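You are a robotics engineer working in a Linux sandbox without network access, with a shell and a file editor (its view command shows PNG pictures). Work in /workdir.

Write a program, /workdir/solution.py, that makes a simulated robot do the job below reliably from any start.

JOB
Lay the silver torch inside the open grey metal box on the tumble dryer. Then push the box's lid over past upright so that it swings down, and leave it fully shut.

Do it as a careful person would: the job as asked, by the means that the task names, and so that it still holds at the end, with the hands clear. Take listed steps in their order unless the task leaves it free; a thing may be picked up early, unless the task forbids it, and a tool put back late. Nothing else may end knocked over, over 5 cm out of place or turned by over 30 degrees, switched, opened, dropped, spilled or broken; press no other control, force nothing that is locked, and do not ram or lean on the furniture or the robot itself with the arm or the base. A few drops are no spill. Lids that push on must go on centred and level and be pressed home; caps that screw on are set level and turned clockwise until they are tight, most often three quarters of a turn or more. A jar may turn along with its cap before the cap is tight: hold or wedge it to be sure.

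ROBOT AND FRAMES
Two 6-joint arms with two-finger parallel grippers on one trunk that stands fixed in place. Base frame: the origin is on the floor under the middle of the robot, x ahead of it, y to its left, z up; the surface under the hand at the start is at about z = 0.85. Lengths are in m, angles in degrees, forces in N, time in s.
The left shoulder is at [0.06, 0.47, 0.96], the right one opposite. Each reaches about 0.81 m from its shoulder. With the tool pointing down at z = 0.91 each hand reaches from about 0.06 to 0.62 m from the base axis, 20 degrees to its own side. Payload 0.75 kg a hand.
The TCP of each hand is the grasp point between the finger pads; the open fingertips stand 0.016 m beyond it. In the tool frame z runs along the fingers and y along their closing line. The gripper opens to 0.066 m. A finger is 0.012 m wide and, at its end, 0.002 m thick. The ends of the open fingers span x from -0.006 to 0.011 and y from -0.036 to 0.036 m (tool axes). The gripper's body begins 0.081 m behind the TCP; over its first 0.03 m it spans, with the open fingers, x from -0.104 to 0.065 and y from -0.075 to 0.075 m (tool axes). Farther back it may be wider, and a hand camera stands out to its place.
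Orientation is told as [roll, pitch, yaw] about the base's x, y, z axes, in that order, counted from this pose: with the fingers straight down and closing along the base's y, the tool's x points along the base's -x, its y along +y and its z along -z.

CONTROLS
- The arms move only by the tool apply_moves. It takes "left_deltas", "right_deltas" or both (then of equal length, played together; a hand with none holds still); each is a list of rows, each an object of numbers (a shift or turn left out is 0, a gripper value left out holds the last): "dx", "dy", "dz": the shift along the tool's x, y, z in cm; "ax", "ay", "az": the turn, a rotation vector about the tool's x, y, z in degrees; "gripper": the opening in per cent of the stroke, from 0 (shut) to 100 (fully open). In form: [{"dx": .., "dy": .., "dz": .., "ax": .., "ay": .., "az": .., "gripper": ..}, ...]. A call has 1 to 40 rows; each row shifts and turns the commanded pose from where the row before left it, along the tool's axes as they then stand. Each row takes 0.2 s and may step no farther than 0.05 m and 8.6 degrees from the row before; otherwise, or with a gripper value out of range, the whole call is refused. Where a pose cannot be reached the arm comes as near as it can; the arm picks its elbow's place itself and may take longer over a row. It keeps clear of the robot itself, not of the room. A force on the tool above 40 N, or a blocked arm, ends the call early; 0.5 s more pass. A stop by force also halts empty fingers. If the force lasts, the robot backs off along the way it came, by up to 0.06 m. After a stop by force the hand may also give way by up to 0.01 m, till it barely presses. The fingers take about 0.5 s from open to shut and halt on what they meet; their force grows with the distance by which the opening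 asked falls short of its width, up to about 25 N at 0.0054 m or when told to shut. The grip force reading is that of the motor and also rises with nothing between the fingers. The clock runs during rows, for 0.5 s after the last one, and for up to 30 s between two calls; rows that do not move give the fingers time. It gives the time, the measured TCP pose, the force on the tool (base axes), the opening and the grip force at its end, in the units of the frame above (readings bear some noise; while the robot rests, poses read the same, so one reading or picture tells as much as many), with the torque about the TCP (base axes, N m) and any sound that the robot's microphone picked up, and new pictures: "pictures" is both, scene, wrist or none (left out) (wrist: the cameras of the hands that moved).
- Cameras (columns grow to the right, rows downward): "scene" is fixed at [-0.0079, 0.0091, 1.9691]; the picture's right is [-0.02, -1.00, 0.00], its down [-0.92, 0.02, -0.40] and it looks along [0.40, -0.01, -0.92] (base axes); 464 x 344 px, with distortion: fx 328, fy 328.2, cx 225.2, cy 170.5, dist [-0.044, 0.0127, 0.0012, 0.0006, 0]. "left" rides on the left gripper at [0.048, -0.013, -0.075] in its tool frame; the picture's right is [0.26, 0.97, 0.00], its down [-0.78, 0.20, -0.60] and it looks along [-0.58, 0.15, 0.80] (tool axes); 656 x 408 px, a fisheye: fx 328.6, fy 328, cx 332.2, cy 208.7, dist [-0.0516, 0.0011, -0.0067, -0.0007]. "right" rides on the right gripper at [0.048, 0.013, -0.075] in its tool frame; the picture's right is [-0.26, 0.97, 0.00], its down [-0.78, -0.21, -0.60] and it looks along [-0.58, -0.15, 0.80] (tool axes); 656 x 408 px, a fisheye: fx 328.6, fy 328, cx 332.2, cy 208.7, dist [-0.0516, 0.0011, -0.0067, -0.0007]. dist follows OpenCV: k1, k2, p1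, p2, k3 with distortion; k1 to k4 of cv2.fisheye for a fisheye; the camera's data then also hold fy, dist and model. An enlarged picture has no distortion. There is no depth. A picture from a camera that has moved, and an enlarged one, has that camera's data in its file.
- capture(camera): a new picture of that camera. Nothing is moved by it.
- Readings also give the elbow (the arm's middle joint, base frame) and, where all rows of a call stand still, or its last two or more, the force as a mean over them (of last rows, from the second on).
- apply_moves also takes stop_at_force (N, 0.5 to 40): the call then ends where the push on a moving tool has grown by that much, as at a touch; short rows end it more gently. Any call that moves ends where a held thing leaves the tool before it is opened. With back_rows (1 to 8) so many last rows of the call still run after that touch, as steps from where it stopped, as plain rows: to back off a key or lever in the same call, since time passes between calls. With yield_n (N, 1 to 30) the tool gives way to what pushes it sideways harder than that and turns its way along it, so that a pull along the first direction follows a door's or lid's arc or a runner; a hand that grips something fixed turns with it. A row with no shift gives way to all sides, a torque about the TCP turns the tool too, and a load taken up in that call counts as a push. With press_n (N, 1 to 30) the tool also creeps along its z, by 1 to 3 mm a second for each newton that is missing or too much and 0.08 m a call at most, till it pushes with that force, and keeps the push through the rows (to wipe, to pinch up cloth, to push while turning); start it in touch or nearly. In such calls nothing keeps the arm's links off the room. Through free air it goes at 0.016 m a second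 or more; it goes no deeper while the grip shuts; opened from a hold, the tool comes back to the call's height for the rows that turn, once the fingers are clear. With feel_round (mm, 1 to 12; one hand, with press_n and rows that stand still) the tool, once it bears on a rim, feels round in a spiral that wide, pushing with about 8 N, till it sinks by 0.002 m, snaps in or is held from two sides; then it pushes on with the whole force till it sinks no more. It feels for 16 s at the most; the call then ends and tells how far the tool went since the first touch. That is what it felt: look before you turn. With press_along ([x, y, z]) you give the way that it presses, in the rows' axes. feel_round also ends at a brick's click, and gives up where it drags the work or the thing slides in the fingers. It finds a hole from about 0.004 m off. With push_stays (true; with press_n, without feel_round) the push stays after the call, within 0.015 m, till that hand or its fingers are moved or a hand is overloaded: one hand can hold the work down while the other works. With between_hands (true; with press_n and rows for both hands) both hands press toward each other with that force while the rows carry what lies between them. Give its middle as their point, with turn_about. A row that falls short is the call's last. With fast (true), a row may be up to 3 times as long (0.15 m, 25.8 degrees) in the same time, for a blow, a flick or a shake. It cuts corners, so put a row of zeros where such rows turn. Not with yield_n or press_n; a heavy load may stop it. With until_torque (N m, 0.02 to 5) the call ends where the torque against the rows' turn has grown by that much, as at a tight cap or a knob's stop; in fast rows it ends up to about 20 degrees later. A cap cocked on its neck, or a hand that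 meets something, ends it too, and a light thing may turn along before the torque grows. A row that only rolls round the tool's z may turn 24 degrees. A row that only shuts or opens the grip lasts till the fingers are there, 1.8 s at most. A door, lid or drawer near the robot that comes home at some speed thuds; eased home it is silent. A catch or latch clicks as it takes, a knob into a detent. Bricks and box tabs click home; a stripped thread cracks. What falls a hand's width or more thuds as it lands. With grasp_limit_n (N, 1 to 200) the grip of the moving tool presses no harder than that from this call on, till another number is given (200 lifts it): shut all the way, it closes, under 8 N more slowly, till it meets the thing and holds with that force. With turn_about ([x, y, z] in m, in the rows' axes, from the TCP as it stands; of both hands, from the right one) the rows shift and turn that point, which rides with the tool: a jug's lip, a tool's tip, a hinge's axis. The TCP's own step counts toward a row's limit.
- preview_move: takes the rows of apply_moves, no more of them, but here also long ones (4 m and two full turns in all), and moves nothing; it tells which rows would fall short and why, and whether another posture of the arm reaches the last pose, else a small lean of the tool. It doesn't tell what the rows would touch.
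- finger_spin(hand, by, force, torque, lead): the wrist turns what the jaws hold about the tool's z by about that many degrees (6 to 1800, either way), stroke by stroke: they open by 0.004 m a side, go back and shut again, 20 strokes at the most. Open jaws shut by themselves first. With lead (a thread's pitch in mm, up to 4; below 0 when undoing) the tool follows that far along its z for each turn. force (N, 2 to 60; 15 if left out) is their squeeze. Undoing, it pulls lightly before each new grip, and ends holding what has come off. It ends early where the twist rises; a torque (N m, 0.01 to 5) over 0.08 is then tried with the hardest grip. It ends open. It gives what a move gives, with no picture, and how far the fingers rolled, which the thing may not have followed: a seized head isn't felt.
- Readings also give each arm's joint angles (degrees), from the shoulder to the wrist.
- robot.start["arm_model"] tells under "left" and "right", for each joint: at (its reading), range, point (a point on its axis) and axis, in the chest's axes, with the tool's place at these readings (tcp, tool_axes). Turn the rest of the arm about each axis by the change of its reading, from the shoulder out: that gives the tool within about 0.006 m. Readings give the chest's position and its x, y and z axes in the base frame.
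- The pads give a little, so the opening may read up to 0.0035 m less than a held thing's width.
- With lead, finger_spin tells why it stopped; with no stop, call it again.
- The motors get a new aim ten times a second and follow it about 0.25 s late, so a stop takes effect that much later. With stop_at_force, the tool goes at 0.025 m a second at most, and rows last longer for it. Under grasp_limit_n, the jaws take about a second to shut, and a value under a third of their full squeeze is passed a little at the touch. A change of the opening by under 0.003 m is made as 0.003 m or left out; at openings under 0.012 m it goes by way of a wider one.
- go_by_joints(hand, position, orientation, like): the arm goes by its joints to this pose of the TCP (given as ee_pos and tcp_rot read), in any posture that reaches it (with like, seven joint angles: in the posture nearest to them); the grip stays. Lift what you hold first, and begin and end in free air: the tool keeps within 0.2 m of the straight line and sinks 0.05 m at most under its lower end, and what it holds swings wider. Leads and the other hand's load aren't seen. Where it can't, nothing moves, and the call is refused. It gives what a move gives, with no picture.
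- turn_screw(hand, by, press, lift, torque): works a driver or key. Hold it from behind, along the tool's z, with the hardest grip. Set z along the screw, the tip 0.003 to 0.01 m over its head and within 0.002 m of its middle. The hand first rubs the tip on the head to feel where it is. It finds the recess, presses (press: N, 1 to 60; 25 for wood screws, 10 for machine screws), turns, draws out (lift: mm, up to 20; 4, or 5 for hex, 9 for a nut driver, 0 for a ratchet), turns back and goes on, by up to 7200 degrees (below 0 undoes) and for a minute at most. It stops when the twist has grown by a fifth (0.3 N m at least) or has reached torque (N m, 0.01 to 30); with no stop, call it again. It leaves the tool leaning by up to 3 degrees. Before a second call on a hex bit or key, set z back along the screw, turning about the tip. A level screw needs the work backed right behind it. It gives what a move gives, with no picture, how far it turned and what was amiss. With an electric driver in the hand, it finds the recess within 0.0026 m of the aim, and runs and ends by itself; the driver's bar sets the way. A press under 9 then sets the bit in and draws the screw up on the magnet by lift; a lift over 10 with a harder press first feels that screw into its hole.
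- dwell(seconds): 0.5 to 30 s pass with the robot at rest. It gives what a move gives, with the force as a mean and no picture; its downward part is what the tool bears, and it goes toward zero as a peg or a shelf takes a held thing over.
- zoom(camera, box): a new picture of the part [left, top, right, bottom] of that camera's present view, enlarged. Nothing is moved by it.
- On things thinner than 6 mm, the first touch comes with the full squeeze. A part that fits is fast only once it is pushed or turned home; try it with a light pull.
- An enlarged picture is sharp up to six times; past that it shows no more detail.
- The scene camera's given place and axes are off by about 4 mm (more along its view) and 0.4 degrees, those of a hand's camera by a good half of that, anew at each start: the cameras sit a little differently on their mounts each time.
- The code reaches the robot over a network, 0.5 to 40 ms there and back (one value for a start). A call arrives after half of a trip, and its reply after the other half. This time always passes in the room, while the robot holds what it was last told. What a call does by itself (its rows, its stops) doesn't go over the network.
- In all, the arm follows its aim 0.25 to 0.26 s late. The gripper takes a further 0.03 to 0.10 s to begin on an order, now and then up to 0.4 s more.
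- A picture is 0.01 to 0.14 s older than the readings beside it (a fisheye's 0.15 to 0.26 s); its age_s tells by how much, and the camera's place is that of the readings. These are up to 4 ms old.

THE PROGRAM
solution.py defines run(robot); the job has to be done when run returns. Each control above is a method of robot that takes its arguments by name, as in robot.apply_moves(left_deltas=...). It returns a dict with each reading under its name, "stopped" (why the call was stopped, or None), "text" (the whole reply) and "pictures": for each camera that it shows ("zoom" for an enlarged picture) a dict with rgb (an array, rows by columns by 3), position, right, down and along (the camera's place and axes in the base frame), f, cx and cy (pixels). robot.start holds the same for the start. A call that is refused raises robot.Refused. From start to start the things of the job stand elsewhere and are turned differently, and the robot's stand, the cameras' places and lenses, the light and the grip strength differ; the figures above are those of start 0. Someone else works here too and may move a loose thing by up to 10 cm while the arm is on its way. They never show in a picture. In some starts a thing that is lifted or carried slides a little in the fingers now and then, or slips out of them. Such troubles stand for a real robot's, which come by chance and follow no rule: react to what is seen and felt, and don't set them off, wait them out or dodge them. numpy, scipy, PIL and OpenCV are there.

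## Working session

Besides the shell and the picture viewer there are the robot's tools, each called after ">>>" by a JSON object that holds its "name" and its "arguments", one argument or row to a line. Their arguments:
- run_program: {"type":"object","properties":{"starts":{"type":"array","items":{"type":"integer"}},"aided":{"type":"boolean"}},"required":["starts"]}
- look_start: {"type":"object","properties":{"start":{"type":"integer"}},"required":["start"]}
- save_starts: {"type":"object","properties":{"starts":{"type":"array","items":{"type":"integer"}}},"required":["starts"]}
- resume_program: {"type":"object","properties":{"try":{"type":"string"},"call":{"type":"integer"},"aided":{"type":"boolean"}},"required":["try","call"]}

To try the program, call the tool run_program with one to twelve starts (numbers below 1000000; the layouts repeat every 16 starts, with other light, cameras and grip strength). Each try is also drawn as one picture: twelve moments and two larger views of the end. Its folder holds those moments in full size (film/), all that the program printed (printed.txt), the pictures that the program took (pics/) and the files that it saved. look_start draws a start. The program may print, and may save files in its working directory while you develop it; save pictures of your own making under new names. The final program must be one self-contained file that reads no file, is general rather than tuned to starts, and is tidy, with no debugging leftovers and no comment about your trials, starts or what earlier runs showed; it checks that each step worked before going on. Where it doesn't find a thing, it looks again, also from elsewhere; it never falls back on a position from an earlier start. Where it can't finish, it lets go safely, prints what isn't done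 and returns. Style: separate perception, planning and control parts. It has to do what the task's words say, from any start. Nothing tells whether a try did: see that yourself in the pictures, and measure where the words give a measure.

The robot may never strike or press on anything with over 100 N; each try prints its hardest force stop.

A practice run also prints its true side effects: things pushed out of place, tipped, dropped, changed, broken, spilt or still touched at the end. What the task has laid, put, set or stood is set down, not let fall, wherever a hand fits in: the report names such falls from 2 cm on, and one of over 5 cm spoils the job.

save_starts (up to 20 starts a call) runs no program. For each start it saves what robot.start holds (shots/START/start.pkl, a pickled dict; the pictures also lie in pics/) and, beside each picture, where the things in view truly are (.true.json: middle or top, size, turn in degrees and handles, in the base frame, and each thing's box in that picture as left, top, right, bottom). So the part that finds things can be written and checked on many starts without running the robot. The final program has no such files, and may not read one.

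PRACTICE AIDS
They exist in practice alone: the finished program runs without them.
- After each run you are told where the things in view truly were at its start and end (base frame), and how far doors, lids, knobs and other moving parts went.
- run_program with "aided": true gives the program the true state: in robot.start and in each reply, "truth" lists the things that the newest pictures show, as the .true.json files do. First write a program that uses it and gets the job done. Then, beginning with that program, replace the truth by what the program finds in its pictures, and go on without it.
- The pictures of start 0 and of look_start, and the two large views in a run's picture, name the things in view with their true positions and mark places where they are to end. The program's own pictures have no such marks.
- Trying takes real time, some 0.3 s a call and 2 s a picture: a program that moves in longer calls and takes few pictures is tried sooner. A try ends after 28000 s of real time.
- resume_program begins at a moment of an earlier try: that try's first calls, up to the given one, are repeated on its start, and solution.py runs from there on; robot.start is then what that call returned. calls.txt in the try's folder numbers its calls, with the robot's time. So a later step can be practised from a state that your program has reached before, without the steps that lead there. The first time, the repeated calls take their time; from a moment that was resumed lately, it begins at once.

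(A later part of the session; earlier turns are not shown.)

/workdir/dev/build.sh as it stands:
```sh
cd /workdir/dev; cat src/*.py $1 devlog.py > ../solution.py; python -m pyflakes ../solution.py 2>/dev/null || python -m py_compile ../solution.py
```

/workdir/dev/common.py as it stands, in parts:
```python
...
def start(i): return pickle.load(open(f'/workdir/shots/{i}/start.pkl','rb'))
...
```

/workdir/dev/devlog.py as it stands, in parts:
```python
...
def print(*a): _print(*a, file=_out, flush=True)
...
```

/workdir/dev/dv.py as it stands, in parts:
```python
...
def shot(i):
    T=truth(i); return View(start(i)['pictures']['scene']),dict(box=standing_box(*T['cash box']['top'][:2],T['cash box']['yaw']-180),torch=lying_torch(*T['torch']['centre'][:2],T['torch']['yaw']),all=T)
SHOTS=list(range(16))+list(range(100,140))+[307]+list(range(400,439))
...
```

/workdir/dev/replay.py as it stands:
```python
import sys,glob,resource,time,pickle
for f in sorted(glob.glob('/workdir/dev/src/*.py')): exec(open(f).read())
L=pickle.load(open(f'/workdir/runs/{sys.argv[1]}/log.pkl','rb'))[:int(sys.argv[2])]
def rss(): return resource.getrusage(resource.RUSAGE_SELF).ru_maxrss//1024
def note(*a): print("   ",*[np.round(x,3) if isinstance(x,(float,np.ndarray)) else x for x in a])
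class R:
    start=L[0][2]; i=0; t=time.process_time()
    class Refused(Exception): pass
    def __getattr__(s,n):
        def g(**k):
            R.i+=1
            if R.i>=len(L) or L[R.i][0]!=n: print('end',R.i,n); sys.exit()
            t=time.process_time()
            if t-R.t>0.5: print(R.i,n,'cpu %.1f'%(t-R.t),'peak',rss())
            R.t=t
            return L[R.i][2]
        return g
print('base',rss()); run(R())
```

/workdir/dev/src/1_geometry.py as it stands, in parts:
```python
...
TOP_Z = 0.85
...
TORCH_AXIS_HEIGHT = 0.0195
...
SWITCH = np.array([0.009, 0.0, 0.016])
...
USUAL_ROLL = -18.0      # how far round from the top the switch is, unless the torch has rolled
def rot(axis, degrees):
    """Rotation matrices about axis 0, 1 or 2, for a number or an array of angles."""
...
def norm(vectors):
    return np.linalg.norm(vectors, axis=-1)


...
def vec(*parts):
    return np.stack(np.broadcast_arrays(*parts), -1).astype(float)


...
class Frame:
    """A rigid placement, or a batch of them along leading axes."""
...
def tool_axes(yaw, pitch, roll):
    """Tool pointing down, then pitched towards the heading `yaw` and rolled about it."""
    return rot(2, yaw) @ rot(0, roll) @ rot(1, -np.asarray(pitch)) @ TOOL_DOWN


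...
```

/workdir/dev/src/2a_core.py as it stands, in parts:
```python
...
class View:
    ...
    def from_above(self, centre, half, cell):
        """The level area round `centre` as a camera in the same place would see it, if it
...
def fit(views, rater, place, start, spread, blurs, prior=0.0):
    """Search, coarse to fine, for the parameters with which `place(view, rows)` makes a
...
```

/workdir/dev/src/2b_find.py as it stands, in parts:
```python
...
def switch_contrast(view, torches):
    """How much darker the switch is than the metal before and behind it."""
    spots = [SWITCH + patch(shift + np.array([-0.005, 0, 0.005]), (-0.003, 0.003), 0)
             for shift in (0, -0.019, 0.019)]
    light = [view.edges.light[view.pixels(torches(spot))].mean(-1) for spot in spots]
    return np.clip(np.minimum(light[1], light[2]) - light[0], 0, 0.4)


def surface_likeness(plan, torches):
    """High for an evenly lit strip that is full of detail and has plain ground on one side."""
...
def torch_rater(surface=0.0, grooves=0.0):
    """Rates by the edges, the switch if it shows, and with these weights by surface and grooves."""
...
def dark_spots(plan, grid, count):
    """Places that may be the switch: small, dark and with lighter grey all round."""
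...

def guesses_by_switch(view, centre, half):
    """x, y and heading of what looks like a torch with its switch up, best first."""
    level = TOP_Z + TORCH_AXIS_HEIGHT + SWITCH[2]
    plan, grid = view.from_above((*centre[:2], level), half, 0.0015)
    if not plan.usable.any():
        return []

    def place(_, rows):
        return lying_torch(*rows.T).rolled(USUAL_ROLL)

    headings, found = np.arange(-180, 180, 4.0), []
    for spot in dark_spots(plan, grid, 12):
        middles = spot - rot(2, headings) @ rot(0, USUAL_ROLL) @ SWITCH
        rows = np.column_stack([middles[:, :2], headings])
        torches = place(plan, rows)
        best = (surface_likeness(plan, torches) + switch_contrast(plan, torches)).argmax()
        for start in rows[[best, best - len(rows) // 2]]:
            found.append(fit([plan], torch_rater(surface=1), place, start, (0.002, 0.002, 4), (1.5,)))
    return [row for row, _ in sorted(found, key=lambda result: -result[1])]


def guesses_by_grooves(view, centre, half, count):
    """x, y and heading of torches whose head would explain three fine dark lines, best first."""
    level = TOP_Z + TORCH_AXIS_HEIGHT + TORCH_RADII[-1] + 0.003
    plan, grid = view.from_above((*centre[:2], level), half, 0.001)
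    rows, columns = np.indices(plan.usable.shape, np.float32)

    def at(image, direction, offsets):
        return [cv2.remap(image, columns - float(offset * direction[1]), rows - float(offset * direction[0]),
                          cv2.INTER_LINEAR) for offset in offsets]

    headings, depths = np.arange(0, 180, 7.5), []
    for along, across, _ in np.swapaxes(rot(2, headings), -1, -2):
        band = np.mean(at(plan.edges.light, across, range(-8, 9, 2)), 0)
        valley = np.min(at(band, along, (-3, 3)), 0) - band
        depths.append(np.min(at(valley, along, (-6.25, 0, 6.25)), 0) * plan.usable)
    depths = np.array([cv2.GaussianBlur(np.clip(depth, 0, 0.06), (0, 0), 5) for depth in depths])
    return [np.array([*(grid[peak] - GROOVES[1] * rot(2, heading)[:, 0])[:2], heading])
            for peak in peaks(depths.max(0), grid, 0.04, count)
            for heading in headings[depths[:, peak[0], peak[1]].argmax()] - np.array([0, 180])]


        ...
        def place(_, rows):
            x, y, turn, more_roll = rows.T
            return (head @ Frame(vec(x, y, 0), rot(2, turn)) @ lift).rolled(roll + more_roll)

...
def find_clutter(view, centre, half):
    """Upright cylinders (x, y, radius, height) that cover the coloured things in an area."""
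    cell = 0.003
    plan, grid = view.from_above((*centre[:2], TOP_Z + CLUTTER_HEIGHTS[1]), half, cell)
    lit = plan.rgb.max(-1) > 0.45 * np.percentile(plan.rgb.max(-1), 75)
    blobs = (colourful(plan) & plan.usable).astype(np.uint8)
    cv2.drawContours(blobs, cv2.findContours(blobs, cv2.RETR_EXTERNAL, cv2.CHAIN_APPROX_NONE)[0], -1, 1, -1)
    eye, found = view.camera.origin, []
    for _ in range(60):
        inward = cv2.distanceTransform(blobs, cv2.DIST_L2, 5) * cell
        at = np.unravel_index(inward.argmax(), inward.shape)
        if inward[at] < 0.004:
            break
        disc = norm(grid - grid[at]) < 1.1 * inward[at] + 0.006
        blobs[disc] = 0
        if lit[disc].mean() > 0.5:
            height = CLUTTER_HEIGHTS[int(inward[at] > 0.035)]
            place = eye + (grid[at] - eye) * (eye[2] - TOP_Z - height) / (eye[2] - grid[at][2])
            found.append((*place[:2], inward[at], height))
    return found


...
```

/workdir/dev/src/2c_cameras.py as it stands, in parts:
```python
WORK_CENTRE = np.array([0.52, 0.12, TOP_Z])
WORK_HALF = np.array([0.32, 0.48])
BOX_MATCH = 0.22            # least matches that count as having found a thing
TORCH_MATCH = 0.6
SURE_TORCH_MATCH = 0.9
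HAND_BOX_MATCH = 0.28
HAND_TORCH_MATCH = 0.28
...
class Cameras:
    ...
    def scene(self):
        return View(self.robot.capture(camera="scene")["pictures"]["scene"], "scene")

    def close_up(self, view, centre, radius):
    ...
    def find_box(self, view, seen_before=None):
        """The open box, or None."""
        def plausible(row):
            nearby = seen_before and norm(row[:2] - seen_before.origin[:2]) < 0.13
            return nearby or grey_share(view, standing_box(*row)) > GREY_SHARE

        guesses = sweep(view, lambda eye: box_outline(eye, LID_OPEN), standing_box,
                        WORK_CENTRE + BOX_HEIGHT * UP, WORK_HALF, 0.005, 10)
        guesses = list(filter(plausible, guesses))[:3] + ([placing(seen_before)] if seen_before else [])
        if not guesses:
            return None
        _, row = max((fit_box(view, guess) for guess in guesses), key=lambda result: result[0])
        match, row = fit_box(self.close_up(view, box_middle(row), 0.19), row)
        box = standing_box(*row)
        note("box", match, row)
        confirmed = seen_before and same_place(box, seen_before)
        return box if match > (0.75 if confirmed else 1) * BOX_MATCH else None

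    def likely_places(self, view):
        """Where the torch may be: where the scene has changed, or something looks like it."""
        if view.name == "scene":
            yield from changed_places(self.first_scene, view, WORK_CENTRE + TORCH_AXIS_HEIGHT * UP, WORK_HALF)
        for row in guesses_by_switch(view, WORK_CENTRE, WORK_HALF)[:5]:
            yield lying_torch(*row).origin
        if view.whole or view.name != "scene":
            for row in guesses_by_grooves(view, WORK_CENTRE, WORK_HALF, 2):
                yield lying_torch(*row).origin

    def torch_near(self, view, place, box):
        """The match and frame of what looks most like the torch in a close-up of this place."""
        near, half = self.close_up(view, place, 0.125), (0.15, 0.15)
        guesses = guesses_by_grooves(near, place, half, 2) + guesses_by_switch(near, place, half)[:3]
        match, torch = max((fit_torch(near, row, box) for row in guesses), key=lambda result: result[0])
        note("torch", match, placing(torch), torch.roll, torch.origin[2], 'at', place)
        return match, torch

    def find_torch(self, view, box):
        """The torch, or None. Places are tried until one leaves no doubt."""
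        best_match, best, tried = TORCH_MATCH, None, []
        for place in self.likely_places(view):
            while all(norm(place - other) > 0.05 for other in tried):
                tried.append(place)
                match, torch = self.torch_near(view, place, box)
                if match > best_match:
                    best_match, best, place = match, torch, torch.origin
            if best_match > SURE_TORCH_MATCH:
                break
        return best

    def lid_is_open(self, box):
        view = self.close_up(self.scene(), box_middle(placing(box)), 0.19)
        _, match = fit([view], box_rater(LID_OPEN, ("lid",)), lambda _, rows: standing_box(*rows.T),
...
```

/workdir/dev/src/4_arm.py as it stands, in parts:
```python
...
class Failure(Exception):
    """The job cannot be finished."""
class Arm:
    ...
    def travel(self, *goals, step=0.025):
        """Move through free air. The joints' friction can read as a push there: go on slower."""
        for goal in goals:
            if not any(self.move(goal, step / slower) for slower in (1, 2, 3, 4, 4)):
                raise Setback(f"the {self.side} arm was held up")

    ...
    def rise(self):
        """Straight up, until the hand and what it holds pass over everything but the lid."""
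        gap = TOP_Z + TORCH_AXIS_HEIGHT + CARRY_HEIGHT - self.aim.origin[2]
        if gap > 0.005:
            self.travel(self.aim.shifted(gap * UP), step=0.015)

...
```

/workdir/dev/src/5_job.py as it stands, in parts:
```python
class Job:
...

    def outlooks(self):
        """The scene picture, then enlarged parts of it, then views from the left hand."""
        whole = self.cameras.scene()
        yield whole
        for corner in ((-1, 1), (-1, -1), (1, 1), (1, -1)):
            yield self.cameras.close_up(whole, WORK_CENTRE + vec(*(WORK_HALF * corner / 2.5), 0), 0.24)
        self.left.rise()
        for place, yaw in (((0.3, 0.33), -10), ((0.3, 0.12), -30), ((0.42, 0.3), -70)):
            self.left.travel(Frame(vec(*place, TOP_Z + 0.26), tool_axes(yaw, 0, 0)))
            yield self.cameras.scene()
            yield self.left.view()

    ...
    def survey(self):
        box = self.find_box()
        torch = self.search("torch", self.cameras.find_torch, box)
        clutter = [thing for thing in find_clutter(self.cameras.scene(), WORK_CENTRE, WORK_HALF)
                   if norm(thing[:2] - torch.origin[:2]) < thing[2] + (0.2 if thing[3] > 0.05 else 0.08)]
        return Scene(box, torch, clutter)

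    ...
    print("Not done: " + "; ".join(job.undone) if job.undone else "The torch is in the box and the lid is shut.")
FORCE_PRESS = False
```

View /tmp/a.png

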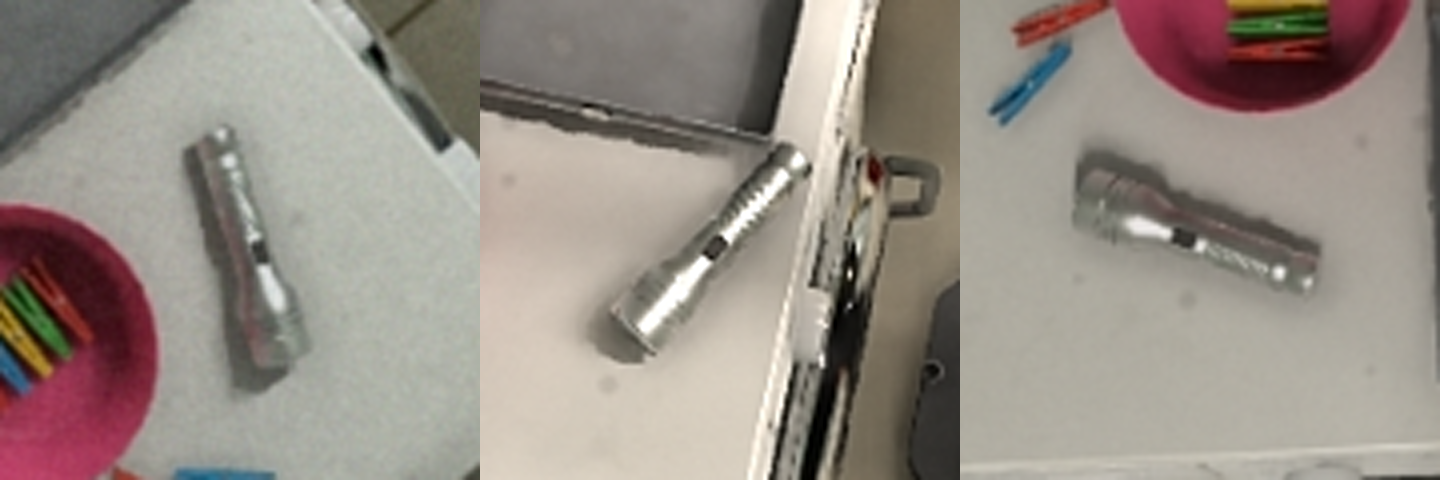

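```bash
cd /workdir/dev; python - <<'E'
p='src/2b_find.py'; s=open(p).read()
old=s[s.index('    headings, found = np.arange(-180, 180, 4.0), []'):s.index('def guesses_by_grooves')]
new='''    headings, starts = np.arange(-180, 180, 4.0), []
    for spot in dark_spots(plan, grid, 60):
        middles = spot - rot(2, headings) @ rot(0, USUAL_ROLL) @ SWITCH
        rows = np.column_stack([middles[:, :2], headings])
        torches = place(plan, rows)
        likeness = surface_likeness(plan, torches) + switch_contrast(plan, torches)
        starts.append((likeness.max(), rows[likeness.argmax() - np.array([0, len(rows) // 2])]))
    found = [fit([plan], torch_rater(surface=1), place, row, (0.002, 0.002, 4), (1.5,))
             for _, both_ways in sorted(starts, key=lambda start: -start[0])[:count] for row in both_ways]
    return [row for row, _ in sorted(found, key=lambda result: -result[1])]


'''
s=s.replace(old,new).replace('def guesses_by_switch(view, centre, half):','def guesses_by_switch(view, centre, half, count):')
s=s.replace('''        inward = cv2.distanceTransform(blobs, cv2.DIST_L2, 5) * cell
''','''        inward = cv2.distanceTransform(blobs | ~plan.usable, cv2.DIST_L2, 5) * blobs * cell
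''')
open(p,'w').write(s)
p='src/2c_cameras.py'; s=open(p).read()
s=s.replace('guesses_by_switch(view, WORK_CENTRE, WORK_HALF)[:5]','guesses_by_switch(view, WORK_CENTRE, WORK_HALF, 10)[:6]')
s=s.replace('guesses_by_switch(near, place, half)[:3]','guesses_by_switch(near, place, half, 4)[:3]')
open(p,'w').write(s)
E
cat > t33.py <<'E'
from dv import *
import sys
for i in SHOTS[int(sys.argv[1])::2]:
    v,T=shot(i)
    gs=guesses_by_switch(v,WORK_CENTRE,WORK_HALF,10)
    plan,grid=v.from_above((*WORK_CENTRE[:2],TOP_Z + TORCH_AXIS_HEIGHT + SWITCH[2]),WORK_HALF,0.0015)
    sp=[k for k,s in enumerate(dark_spots(plan,grid,60)) if norm(s[:2]-T['torch'](SWITCH[None])[0,:2])<0.025]
    rank=[k for k,r in enumerate(gs) if norm(r[:2]-T['torch'].origin[:2])<0.06]
    cl=[c for c in find_clutter(v,WORK_CENTRE,WORK_HALF) if c[3]>0.05 and norm(np.array(c[:2])-T['box'].origin[:2]-(0.155,0.19))<0.12]
    if rank[:1]!=[0] or sp[:1]>[9] or len(cl)!=1 or abs(cl[0][2]-0.095)>0.004:
        print(i,'spot',sp[:1],'torch rank',rank[:1],'basket',[np.round(1000*(np.array(c[:3])-(*T['box'].origin[:2]+(0.155,0.19),0))).astype(int).tolist() for c in cl],flush=True)
E
time (python t33.py 0 > /tmp/o0 & python t33.py 1 > /tmp/o1; wait); cat /tmp/o0 /tmp/o1 | sort -n
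```

```text
0 spot [11] torch rank [0] basket [[3, 4, 92]]
4 spot [5] torch rank [2] basket [[1, 4, 96]]
100 spot [0] torch rank [3] basket [[1, -5, 95]]
116 spot [0] torch rank [1] basket [[-2, -2, 95]]
117 spot [0] torch rank [0] basket [[18, -56, 39], [-51, 34, 36]]
123 spot [0] torch rank [1] basket [[2, -5, 95]]
125 spot [0] torch rank [0] basket [[1, -72, 37], [-68, -9, 35]]
128 spot [18] torch rank [0] basket [[6, -8, 95]]
136 spot [3] torch rank [3] basket [[-5, -2, 95]]
400 spot [10] torch rank [0] basket [[-15, 4, 95]]
403 spot [16] torch rank [0] basket [[-4, 4, 95]]
414 spot [2] torch rank [0] basket [[-36, -41, 41]]
418 spot [3] torch rank [1] basket [[-10, 3, 95]]
420 spot [22] torch rank [1] basket [[-2, -2, 95]]
423 spot [6] torch rank [0] basket [[-48, 3, 48]]
427 spot [0] torch rank [0] basket [[-58, 13, 40]]
429 spot [4] torch rank [1] basket [[-8, -3, 95]]
430 spot [0] torch rank [0] basket [[-39, 1, 54]]
432 spot [6] torch rank [0] basket [[-21, 25, 56]]
435 spot [29] torch rank [0] basket [[2, 1, 94]]
real	3m22.930s
user	6m28.077s
sys	0m1.449s
```

```bash
cd /workdir/dev; python - <<'E'
p='src/2c_cameras.py'; s=open(p).read()
s=s.replace('''        """The open box, or None."""''','''        """The match and frame of what looks most like the open box."""''')
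s=s.replace('''        if not guesses:
            return None
''','''        if not guesses:
            return 0.0, None
''')
s=s.replace('''        return box if match > (0.75 if confirmed else 1) * BOX_MATCH else None
''','''        return match + (0.06 if confirmed else 0), box
''')
s=s.replace('''        """The torch, or None. Places are tried until one leaves no doubt."""
        best_match, best, tried = TORCH_MATCH, None, []
''','''        """The best match and its frame. Places are tried until one leaves no doubt."""
        best_match, best, tried = TORCH_MATCH, None, []
''')
s=s.replace('''                break
        return best

''','''                break
        return best_match, best

''')
s=s.replace('SURE_TORCH_MATCH = 0.9\n','GOOD_TORCH_MATCH = 0.78\nSURE_TORCH_MATCH = 0.9\n')
open(p,'w').write(s)
p='src/5_job.py'; s=open(p).read()
old=s[s.index('    def outlooks(self):'):s.index('        clutter = [thing')]
new='''    def views_from_scene(self):
        """The scene picture, then enlarged parts of it."""
        whole = self.cameras.scene()
        yield whole
        for corner in ((-1, 1), (-1, -1), (1, 1), (1, -1)):
            yield self.cameras.close_up(whole, WORK_CENTRE + vec(*(WORK_HALF * corner / 2.5), 0), 0.24)

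    def views_from_hand(self):
        """Pictures of both cameras with the left hand at several places over the top."""
        self.left.rise()
        for place, yaw in (((0.3, 0.33), -10), ((0.3, 0.12), -30), ((0.42, 0.3), -70)):
            self.left.travel(Frame(vec(*place, TOP_Z + 0.26), tool_axes(yaw, 0, 0)))
            yield self.cameras.scene()
            yield self.left.view()

    def search(self, name, find, known, least, good):
        """Look until a match is good. The hand looks only where none was above `least`."""
        best_match, best = least, None
        for views in (self.views_from_scene(), self.views_from_hand()):
            for view in views:
                match, found = find(view, known)
                if match > best_match:
                    best_match, best = match, found
                if best_match > good:
                    break
            if best:
                return best
        raise Failure(f"no {name} is to be seen")

    def find_box(self, seen_before=None):
        return self.search("open box", self.cameras.find_box, seen_before, BOX_MATCH, BOX_MATCH)

    def survey(self):
        box = self.find_box()
        torch = self.search("torch", self.cameras.find_torch, box, TORCH_MATCH, GOOD_TORCH_MATCH)
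'''
s=s.replace(old,new).replace('FORCE_PRESS = False','FORCE_PRESS = True')
open(p,'w').write(s)
E
bash build.sh; python replay.py 010_start309 14 | tail -4
```

```text
11 apply_moves cpu 3.6 peak 192
13 zoom cpu 3.0 peak 192
    box 0.379 [ 0.445 -0.055 -0.062]
end 14 apply_moves
```

>>> {"name": "run_program", "arguments": {
  "starts": [208,301,307,310],
  "aided": true
}}

```text
start 208: the program ran to its end; ended at 171 s after 74 calls; force stops 1, the hardest at 40 N; side effects: none; picture: runs/013_start208/film.png
truly, at the start (base frame, m): torch middle [0.375, 0.19, 0.872], turned 84.0 degrees; cash box top [0.445, -0.059, 0.854], turned 180.0 degrees; cash box lid middle [0.445, -0.189, 0.984], turned to 105.0 degrees (shut 0.0, open 105.0); pink towel middle [0.388, 0.845, 1.173], its own corners [[0.408, 0.708, 1.055], [0.4, 0.962, 1.061], [0.383, 0.972, 1.056], [0.376, 0.723, 1.061]], 14% lying open; washing machine program dial middle [0.296, -0.545, 0.776], turned to -0.0 degrees (shut 0.0, open 315.0); washing machine soap drawer middle [0.387, -0.364, 0.77], slid to 0.0 (shut 0.0, open 0.2); tumble dryer water tank middle [0.358, 0.298, 0.768], slid to 0.0 (shut 0.0, open 0.2); clothes peg middle [0.548, 0.298, 0.855], turned -45.0 degrees; peg jaw middle [0.555, 0.3, 0.855], turned to -0.0 degrees (shut 0.0, open 14.0); laundry liquid bottle middle [0.693, -0.432, 0.97], turned -91.0 degrees; starch bottle middle [0.69, -0.524, 0.97], turned -77.0 degrees
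truly, at the end (base frame, m): torch middle [0.452, -0.074, 0.876], turned -14.0 degrees; cash box lid middle [0.448, -0.062, 0.926], turned to -0.0 degrees (shut 0.0, open 105.0); washing machine program dial middle [0.296, -0.545, 0.776], turned to -0.0 degrees (shut 0.0, open 315.0); washing machine soap drawer middle [0.387, -0.364, 0.77], slid to 0.0 (shut 0.0, open 0.2); tumble dryer water tank middle [0.358, 0.298, 0.768], slid to 0.0 (shut 0.0, open 0.2); clothes peg middle [0.548, 0.298, 0.855], turned -45.0 degrees; peg jaw middle [0.555, 0.3, 0.855], turned to -0.0 degrees (shut 0.0, open 14.0); laundry liquid bottle middle [0.693, -0.432, 0.97], turned -91.0 degrees
truly, parts that move: cash box lid turns from 0 (shut) to 105 (open) degrees: 105 at the start, -0 to 105 on the way, -0 at the end; washing machine program dial turns from 0 (shut) to 315 (open) degrees: -0 at the start, -0 to -0 on the way, -0 at the end; washing machine soap drawer slides from 0 (shut) to 200 (open) mm: 0 at the start, 0 to 0 on the way, 0 at the end; tumble dryer water tank slides from 0 (shut) to 200 (open) mm: 0 at the start, 0 to 0 on the way, 0 at the end; peg jaw turns from 0 (shut) to 14 (open) degrees: -0 at the start, -0 to -0 on the way, -0 at the end; tumble dryer power button slides from 0 (shut) to 2 (open) mm: -0 at the start, -0 to -0 on the way, -0 at the end; tumble dryer program dial turns from 0 (shut) to 315 (open) degrees: -0 at the start, -0 to -0 on the way, -0 at the end; tumble dryer start button slides from 0 (shut) to 2 (open) mm: -0 at the start, -0 to -0 on the way, -0 at the end

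start 301: the program ran to its end; ended at 268 s after 101 calls; force stops 0; side effects: none; picture: runs/013_start301/film.png
truly, at the start (base frame, m): torch middle [0.407, 0.235, 0.872], turned 14.0 degrees; cash box top [0.495, 0.041, 0.854], turned 180.0 degrees; cash box lid middle [0.495, -0.089, 0.984], turned to 105.0 degrees (shut 0.0, open 105.0); washing machine program dial middle [0.346, -0.445, 0.776], turned to -0.0 degrees (shut 0.0, open 315.0); tumble dryer water tank middle [0.408, 0.398, 0.768], slid to 0.0 (shut 0.0, open 0.2); clothes peg middle [0.598, 0.398, 0.855], turned -45.0 degrees; peg jaw middle [0.605, 0.4, 0.855], turned to -0.0 degrees (shut 0.0, open 14.0)
truly, at the end (base frame, m): torch middle [0.485, 0.075, 0.876], turned 0.0 degrees; cash box lid middle [0.48, 0.07, 0.926], turned to -0.0 degrees (shut 0.0, open 105.0); washing machine program dial middle [0.346, -0.445, 0.776], turned to -0.0 degrees (shut 0.0, open 315.0); tumble dryer water tank middle [0.408, 0.398, 0.768], slid to 0.0 (shut 0.0, open 0.2); clothes peg middle [0.598, 0.398, 0.855], turned -45.0 degrees; peg jaw middle [0.605, 0.4, 0.855], turned to -0.0 degrees (shut 0.0, open 14.0); tumble dryer program dial middle [0.326, 0.215, 0.776], turned to -0.0 degrees (shut 0.0, open 315.0); clothes peg middle [0.642, 0.379, 0.855], turned -70.0 degrees
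truly, parts that move: cash box lid turns from 0 (shut) to 105 (open) degrees: 105 at the start, -0 to 105 on the way, -0 at the end; washing machine program dial turns from 0 (shut) to 315 (open) degrees: -0 at the start, -0 to -0 on the way, -0 at the end; tumble dryer water tank slides from 0 (shut) to 200 (open) mm: 0 at the start, 0 to 0 on the way, 0 at the end; peg jaw turns from 0 (shut) to 14 (open) degrees: -0 at the start, -0 to -0 on the way, -0 at the end; tumble dryer power button slides from 0 (shut) to 2 (open) mm: -0 at the start, -0 to -0 on the way, -0 at the end; tumble dryer program dial turns from 0 (shut) to 315 (open) degrees: -0 at the start, -0 to -0 on the way, -0 at the end; tumble dryer start button slides from 0 (shut) to 2 (open) mm: -0 at the start, -0 to -0 on the way, -0 at the end; peg jaw turns from 0 (shut) to 14 (open) degrees: -0 at the start, -0 to -0 on the way, -0 at the end

start 307: the program ran to its end; ended at 175 s after 75 calls; force stops 1, the hardest at 40 N; side effects: none; picture: runs/013_start307/film.png
truly, at the start (base frame, m): torch middle [0.531, 0.332, 0.872], turned 68.0 degrees; cash box top [0.545, 0.091, 0.854], turned 180.0 degrees; cash box lid middle [0.545, -0.039, 0.984], turned to 105.0 degrees (shut 0.0, open 105.0); washing machine program dial middle [0.396, -0.395, 0.776], turned to -0.0 degrees (shut 0.0, open 315.0); tumble dryer water tank middle [0.458, 0.448, 0.768], slid to 0.0 (shut 0.0, open 0.2); tumble dryer program dial middle [0.376, 0.265, 0.776], turned to -0.0 degrees (shut 0.0, open 315.0)
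truly, at the end (base frame, m): torch middle [0.563, 0.093, 0.876], turned -2.0 degrees; cash box lid middle [0.552, 0.091, 0.926], turned to -0.0 degrees (shut 0.0, open 105.0); washing machine program dial middle [0.396, -0.395, 0.776], turned to -0.0 degrees (shut 0.0, open 315.0); tumble dryer water tank middle [0.458, 0.448, 0.768], slid to 0.0 (shut 0.0, open 0.2); tumble dryer program dial middle [0.376, 0.265, 0.776], turned to -0.0 degrees (shut 0.0, open 315.0)
truly, parts that move: cash box lid turns from 0 (shut) to 105 (open) degrees: 105 at the start, -0 to 105 on the way, -0 at the end; washing machine program dial turns from 0 (shut) to 315 (open) degrees: -0 at the start, -0 to -0 on the way, -0 at the end; tumble dryer water tank slides from 0 (shut) to 200 (open) mm: 0 at the start, 0 to 0 on the way, 0 at the end; tumble dryer program dial turns from 0 (shut) to 315 (open) degrees: -0 at the start, -0 to -0 on the way, -0 at the end; tumble dryer power button slides from 0 (shut) to 2 (open) mm: -0 at the start, -0 to -0 on the way, -0 at the end; tumble dryer start button slides from 0 (shut) to 2 (open) mm: -0 at the start, -0 to -0 on the way, -0 at the end; peg jaw turns from 0 (shut) to 14 (open) degrees: -0 at the start, -0 to -0 on the way, -0 at the end; peg jaw turns from 0 (shut) to 14 (open) degrees: -0 at the start, -0 to -0 on the way, -0 at the end

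start 310: the program ran to its end; ended at 179 s after 75 calls; force stops 1, the hardest at 40 N; side effects: none; picture: runs/013_start310/film.png
truly, at the start (base frame, m): torch middle [0.482, 0.311, 0.872], turned 36.0 degrees; cash box top [0.545, -0.009, 0.854], turned 180.0 degrees; cash box lid middle [0.545, -0.139, 0.984], turned to 105.0 degrees (shut 0.0, open 105.0); washing machine program dial middle [0.396, -0.495, 0.776], turned to -0.0 degrees (shut 0.0, open 315.0); tumble dryer water tank middle [0.458, 0.348, 0.768], slid to 0.0 (shut 0.0, open 0.2)
truly, at the end (base frame, m): torch middle [0.544, -0.032, 0.876], turned -21.0 degrees; cash box lid middle [0.551, -0.012, 0.926], turned to -0.0 degrees (shut 0.0, open 105.0); washing machine program dial middle [0.396, -0.495, 0.776], turned to -0.0 degrees (shut 0.0, open 315.0); tumble dryer water tank middle [0.458, 0.348, 0.768], slid to 0.0 (shut 0.0, open 0.2)
truly, parts that move: cash box lid turns from 0 (shut) to 105 (open) degrees: 105 at the start, -0 to 105 on the way, -0 at the end; washing machine program dial turns from 0 (shut) to 315 (open) degrees: -0 at the start, -0 to -0 on the way, -0 at the end; tumble dryer water tank slides from 0 (shut) to 200 (open) mm: 0 at the start, 0 to 0 on the way, 0 at the end; tumble dryer power button slides from 0 (shut) to 2 (open) mm: -0 at the start, -0 to -0 on the way, -0 at the end; tumble dryer program dial turns from 0 (shut) to 315 (open) degrees: -0 at the start, -0 to -0 on the way, -0 at the end; tumble dryer start button slides from 0 (shut) to 2 (open) mm: -0 at the start, -0 to -0 on the way, -0 at the end; peg jaw turns from 0 (shut) to 14 (open) degrees: -0 at the start, -0 to -0 on the way, -0 at the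 end; peg jaw turns from 0 (shut) to 14 (open) degrees: -0 at the start, -0 to -0 on the way, -0 at the end
```

```bash
cd /workdir; for s in 208 301 307 310; do echo == $s; cut -c1-170 runs/013_start$s/out.txt | grep -v -E " box 0\.[34]|^(left|right)_|^chest|^time"; done
```

```text
== 208
      TRUE 0 torch [0.375, 0.19, 0.872, 84.0, 0.0]
      TRUE 0 cash box [0.445, -0.059, 0.854, 180.0, 0.0]
  4 torch 1.15 [0.377 0.201 84.3] -17.6 0.869 at [0.375 0.199 0.869]
  5 plan 0.0355 [84.3 21.1 0.0] 1
 10 bias 0.39 [-2.1 10.6 4.7 1.8 -2.2 -1.0]
 15 by hand 7 0.926 True [5.5 10.3 3.0 1.3 -0.6 -1.7 0.3]
 17 by hand 7 0.824 True [5.7 10.1 2.1 1.9 -0.1 -2.1 0.2]
 21 grasp [0.646 -0.434 3.1] -0.158 0.058
 23 gripped [0.746 0.166 1.8] 0.0293 23
 24 by hand 6 0.755 True [0.061 0.133 -1.1 2.6 0.148 0.808]
      TRUE 25 torch [0.372, 0.194, 0.875, 84.0, 2.0]
      TRUE 26 torch [0.374, 0.192, 0.958, 85.0, 2.0]
      TRUE 27 torch [0.436, -0.069, 0.972, -22.0, 6.0]
 29 box 0.292 [0.446 -0.049 0.059]
 30 by hand 6 0.68 True [1.7 -0.6 -2.2 -0.4 3.2 0.4]
 30 lay 0.028 [-12.2 25.0 -1.9]
      TRUE 31 torch [0.446, -0.066, 0.974, -15.0, 6.0]
      TRUE 32 torch [0.447, -0.065, 0.925, -14.0, 2.0]
      TRUE 33 torch [0.446, -0.065, 0.902, -14.0, 1.0]
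      TRUE 34 torch [0.446, -0.064, 0.888, -14.0, 1.0]
      TRUE 35 torch [0.447, -0.066, 0.885, -14.0, 1.0]
      TRUE 36 torch [0.447, -0.065, 0.876, -14.0, 0.0]
      TRUE 37 torch [0.448, -0.067, 0.876, -14.0, 0.0]
      TRUE 38 torch [0.449, -0.069, 0.876, -14.0, 0.0]
      TRUE 39 cash box [0.445, -0.059, 0.854, -180.0, 0.0]
 39 down -11 14.1 0.0293
 47 torch 0.275 [0.285 0.266 91.6] -20.7 0.869 at [0.392 0.228 0.869]
 48 torch 1.16 [0.449 -0.058 -13.4] -17.7 0.873 at [0.492 -0.064 0.869]
 53 open lid 0.388
   ! 58 130.1 None ['heard: click'] ['move', '<genexpr>', 'travel', 'push_lid']
 63 open lid 0.12
 65 torch 0.509 [0.502 0.033 -3.6] -37.8 0.873 at [0.446 -0.049 0.850]
 69 pressed [0.002 -0.000 -0.011] [9.9 -12.8 22.9] time: 159.9
left joints allow a turn about the tool's z of: [170.0, -170.0]
   ! 71 163.3 stopped in row 10 (left hand): the force on the tool passed its limit at 40 N (the readings are from after the stop); the commanded pose is now the measured
      TRUE 71 torch [0.452, -0.074, 0.876, -14.0, 0.0]
 71 pressed [0.006 -0.001 -0.011] [-5.2 8.6 -2.6] time: 163.3
left joints allow a turn about the tool's z of: [170.0, -170.0]
stops so far: 1, the hardest at 40 N
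stopped in row 10 (left hand): the force on the tool passed its limit at 40 N (the readings are from after the stop); the commanded pose is now the measured one
The torch is in the box and the lid is shut.
== 301
      TRUE 0 torch [0.407, 0.235, 0.872, 14.0, 0.0]
      TRUE 0 cash box [0.495, 0.041, 0.854, 180.0, 0.0]
  4 torch 0.32 [0.199 -0.263 -82.7] -155 0.869 at [0.264 -0.316 0.869]
  5 torch 0.461 [0.186 0.063 9.3] 47.6 0.869 at [0.252 0.016 0.869]
  6 torch 1.21 [0.401 0.233 15.3] -19.7 0.869 at [0.400 0.233 0.869]
  7 plan 0.0357 [15.3 17.9 -0.0] 1
 12 bias 0.433 [-5.4 -5.2 4.0 1.4 -1.5 -1.4]
 17 by hand 7 0.775 True [-11.5 -6.2 20.2 -0.6 0.1 -1.7 1.5]
      TRUE 18 torch [0.468, 0.304, 0.872, 16.0, 0.0]
 19 by hand 7 0.046 True [-9.4 -4.9 13.0 -0.3 -1.5 -1.5 2.1]
Looking again, as the hand's camera does not show the torch where it was.
 26 torch 0.771 [0.462 0.305 16.3] -21.8 0.869 at [0.464 0.268 0.869]
 27 torch 0.741 [0.463 0.302 16.4] -69.8 0.869 at [0.544 0.328 0.869]
 28 torch 0.694 [0.485 0.299 3.9] 21 0.869 at [0.376 0.220 0.869]
 29 torch 1.21 [0.463 0.303 16.5] -22.2 0.869 at [0.474 0.317 0.869]
 30 plan 0.0357 [16.5 17.9 -0.0] 1
 35 bias 0.431 [-3.4 -3.5 3.1 0.7 -1.6 -1.8]
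 40 by hand 7 0.798 True [-9.3 -5.2 22.7 -1.0 1.0 -1.8 3.8]
 42 by hand 7 0.728 True [-2.3 -3.5 2.2 2.4 -0.7 -3.5 1.3]
 45 grasp [1.2 -0.2 -0.5] 3.73 0.058
 48 gripped [0.434 0.182 -0.784] 0.0275 33.2
 49 by hand 6 0.799 True [0.489 0.813 1.7 7.2 0.223 -1.1]
      TRUE 50 torch [0.464, 0.309, 0.873, 16.0, 2.0]
      TRUE 51 torch [0.467, 0.307, 0.962, 16.0, 2.0]
      TRUE 52 torch [0.499, 0.052, 0.978, -1.0, 2.0]
 54 box 0.299 [0.492 0.040 0.176]
 55 by hand 6 0.814 True [-1.2 -0.4 -0.4 0.5 -0.4 -0.3]
 55 lay 0.0284 [1.3 17.3 -0.5]
      TRUE 57 torch [0.5, 0.05, 0.932, 0.0, 2.0]
      TRUE 58 torch [0.499, 0.051, 0.909, -1.0, 2.0]
      TRUE 59 torch [0.5, 0.05, 0.897, -1.0, 1.0]
      TRUE 60 torch [0.499, 0.051, 0.889, -1.0, 1.0]
      TRUE 61 torch [0.499, 0.051, 0.882, -1.0, 1.0]
      TRUE 62 torch [0.499, 0.051, 0.876, -1.0, 1.0]
      TRUE 63 torch [0.501, 0.051, 0.876, 0.0, 0.0]
      TRUE 65 torch [0.503, 0.048, 0.876, 0.0, 0.0]
 65 down -18 18.6 0.0272
      TRUE 66 torch [0.503, 0.05, 0.876, -1.0, 0.0]
      TRUE 70 cash box [0.494, 0.045, 0.854, -180.0, 0.0]
 73 torch 0.485 [0.484 0.121 -1.7] 123 0.873 at [0.460 0.244 0.869]
 74 torch 1.07 [0.497 0.052 0.333] -10.5 0.873 at [0.572 0.048 0.869]
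 75 torch 1.05 [0.497 0.051 1.3] -15.2 0.873 at [0.497 0.052 0.873]
 80 open lid 0.368
   ! 85 226.4 None ['heard: click'] ['move', '<genexpr>', 'travel', 'push_lid']
      TRUE 85 torch [0.501, 0.051, 0.876, -1.0, 0.0]
 90 open lid 0.14
 92 torch 0.367 [0.530 0.130 -3.7] 123 0.872 at [0.491 0.043 0.850]
 96 pressed [0.004 -0.002 -0.012] [4.5 -4.6 21.3] time: 256.6
left joints allow a turn about the tool's z of: [170.0, -170.0]
      TRUE 98 torch [0.505, 0.045, 0.876, -1.0, 0.0]
 98 pressed [0.003 -0.002 -0.012] [5.7 -6.3 37.3] time: 261.2
left joints allow a turn about the tool's z of: [170.0, -180.0]
      TRUE 99 torch [0.503, 0.048, 0.876, -1.0, 0.0]
      TRUE 100 torch [0.501, 0.05, 0.876, -1.0, 0.0]
      TRUE 101 torch [0.485, 0.075, 0.876, 0.0, 0.0]
The torch is in the box and the lid is shut.
== 307
      TRUE 0 torch [0.531, 0.332, 0.872, 68.0, 0.0]
      TRUE 0 cash box [0.545, 0.091, 0.854, 180.0, 0.0]
  4 torch 1.12 [0.534 0.327 68.3] -1.93 0.869 at [0.532 0.323 0.869]
  5 plan 0.0357 [68.3 17.9 -0.0] 1
 10 bias 0.417 [-1.9 2.8 1.2 -0.8 3.6 3.9]
 15 by hand 7 0.871 True [-2.4 3.5 -5.0 -2.1 1.7 3.4 -16.4]
 17 by hand 7 0.866 True [-1.9 4.3 -4.2 -2.7 1.8 3.6 -15.6]
 20 grasp [1.7 -0.3 -0.7] 3.46 0.058
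      TRUE 22 torch [0.535, 0.332, 0.872, 70.0, 1.0]
 23 gripped [1.5 1.2 -1.2] 0.0291 21.7
 24 by hand 6 0.79 True [-2.0 -2.8 1.3 -16.0 0.3 1.9]
      TRUE 25 torch [0.53, 0.333, 0.874, 70.0, 1.0]
      TRUE 26 torch [0.534, 0.331, 0.949, 70.0, 2.0]
      TRUE 27 torch [0.554, 0.1, 0.974, -2.0, 2.0]
 29 box 0.293 [0.547 0.087 0.027]
 30 by hand 6 0.884 True [1.2 -0.9 -0.1 0.4 1.0 -0.1]
 30 lay 0.0283 [-1.7 19.4 -0.0]
      TRUE 31 torch [0.554, 0.098, 0.974, -2.0, 3.0]
      TRUE 32 torch [0.554, 0.099, 0.93, -1.0, 2.0]
      TRUE 33 torch [0.553, 0.1, 0.908, -1.0, 2.0]
      TRUE 34 torch [0.554, 0.099, 0.893, -1.0, 2.0]
      TRUE 35 torch [0.554, 0.099, 0.886, -1.0, 2.0]
      TRUE 36 torch [0.554, 0.1, 0.879, -1.0, 2.0]
      TRUE 37 torch [0.555, 0.1, 0.876, -1.0, 2.0]
      TRUE 38 torch [0.556, 0.098, 0.876, -1.0, 0.0]
 39 down -11 13.9 0.0277
      TRUE 44 cash box [0.545, 0.093, 0.854, 180.0, 0.0]
 47 torch 0.356 [0.722 0.300 -177.8] 176 0.869 at [0.560 0.356 0.869]
 48 torch 1.18 [0.557 0.095 -0.463] -18.7 0.873 at [0.608 0.096 0.869]
 49 torch 1.16 [0.557 0.095 0.030] -18.6 0.873 at [0.557 0.095 0.873]
 54 open lid 0.385
   ! 59 136.0 None ['heard: click'] ['move', '<genexpr>', 'travel', 'push_lid']
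 64 open lid 0.174
 66 torch 0.454 [0.576 0.173 -0.975] -127 0.872 at [0.547 0.087 0.850]
      TRUE 70 torch [0.558, 0.097, 0.876, -1.0, 0.0]
 70 pressed [0.003 0.002 -0.013] [8.9 -5.8 21.3] time: 164.6
left joints allow a turn about the tool's z of: [170.0, -180.0]
   ! 72 168.6 stopped in row 12 (left hand): the force on the tool passed its limit at 40 N (the readings are from after the stop); the commanded pose is now the measured
      TRUE 72 torch [0.563, 0.093, 0.876, -2.0, 0.0]
 72 pressed [0.003 -0.004 -0.013] [-9.7 4.9 -4.3] time: 168.6
left joints allow a turn about the tool's z of: [170.0, -180.0]
stops so far: 1, the hardest at 40 N
stopped in row 12 (left hand): the force on the tool passed its limit at 40 N (the readings are from after the stop); the commanded pose is now the measured one
The torch is in the box and the lid is shut.
== 310
      TRUE 0 torch [0.482, 0.311, 0.872, 36.0, 0.0]
      TRUE 0 cash box [0.545, -0.009, 0.854, 180.0, 0.0]
  4 torch 1.3 [0.474 0.317 36.2] -18 0.869 at [0.473 0.317 0.869]
  5 plan 0.0351 [36.3 24.5 0.3] 1
 10 bias 0.428 [-15.5 0.9 7.2 -3.0 -1.1 -0.6]
 15 by hand 7 0.926 True [-8.9 -0.3 2.8 -1.7 -0.5 -1.5 -0.3]
 17 by hand 7 0.915 True [-10.0 1.2 -0.5 -1.7 -2.2 -1.6 1.2]
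 20 grasp [2.1 -0.3 -0.4] 3.71 0.058
 23 gripped [1.9 -0.0 -0.7] 0.0287 32.8
 24 by hand 6 0.765 True [0.3 1.4 -0.7 1.6 -1.0 -0.1]
      TRUE 25 torch [0.478, 0.314, 0.872, 37.0, 2.0]
      TRUE 26 torch [0.48, 0.313, 0.96, 37.0, 3.0]
      TRUE 27 torch [0.537, -0.021, 0.984, -17.0, 18.0]
 30 by hand 6 0.717 True [-0.996 0.037 -1.6 0.728 0.965 0.052]
 30 lay 0.0264 [-17.0 25.5 -6.1]
      TRUE 32 torch [0.537, -0.021, 0.935, -18.0, 13.0]
      TRUE 33 torch [0.537, -0.022, 0.917, -19.0, 12.0]
      TRUE 34 torch [0.536, -0.02, 0.897, -18.0, 11.0]
      TRUE 35 torch [0.536, -0.02, 0.889, -18.0, 10.0]
      TRUE 36 torch [0.537, -0.02, 0.881, -19.0, 8.0]
      TRUE 37 torch [0.537, -0.02, 0.877, -19.0, 7.0]
      TRUE 38 torch [0.539, -0.021, 0.877, -19.0, 8.0]
      TRUE 40 torch [0.541, -0.024, 0.877, -19.0, 8.0]
 40 down -18 16 0.0287
      TRUE 41 torch [0.54, -0.027, 0.876, -20.0, 0.0]
      TRUE 45 cash box [0.545, -0.007, 0.854, -180.0, 0.0]
 48 torch 0.405 [0.385 0.214 66.4] -46.3 0.869 at [0.512 0.340 0.869]
 49 torch 1.03 [0.531 -0.017 -19.1] -15 0.873 at [0.572 -0.032 0.869]
 54 open lid 0.396
   ! 59 137.2 None ['heard: click'] ['move', '<genexpr>', 'travel', 'push_lid']
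 64 open lid 0.163
 66 torch 0.489 [0.423 0.001 -85.6] 126 0.873 at [0.538 0.000 0.850]
 70 pressed [0.002 -0.002 -0.016] [8.4 -7.4 19.3] time: 164.8
left joints allow a turn about the tool's z of: [170.0, -170.0]
   ! 72 169.6 stopped in row 14 (left hand): the force on the tool passed its limit at 40 N (the readings are from after the stop); the commanded pose is now the measured
      TRUE 72 torch [0.544, -0.032, 0.876, -21.0, 0.0]
 72 pressed [0.003 -0.004 -0.017] [2.1 -1.5 0.2] time: 169.6
left joints allow a turn about the tool's z of: [170.0, -170.0]
stops so far: 1, the hardest at 40 N
stopped in row 14 (left hand): the force on the tool passed its limit at 40 N (the readings are from after the stop); the commanded pose is now the measured one
The torch is in the box and the lid is shut.
```

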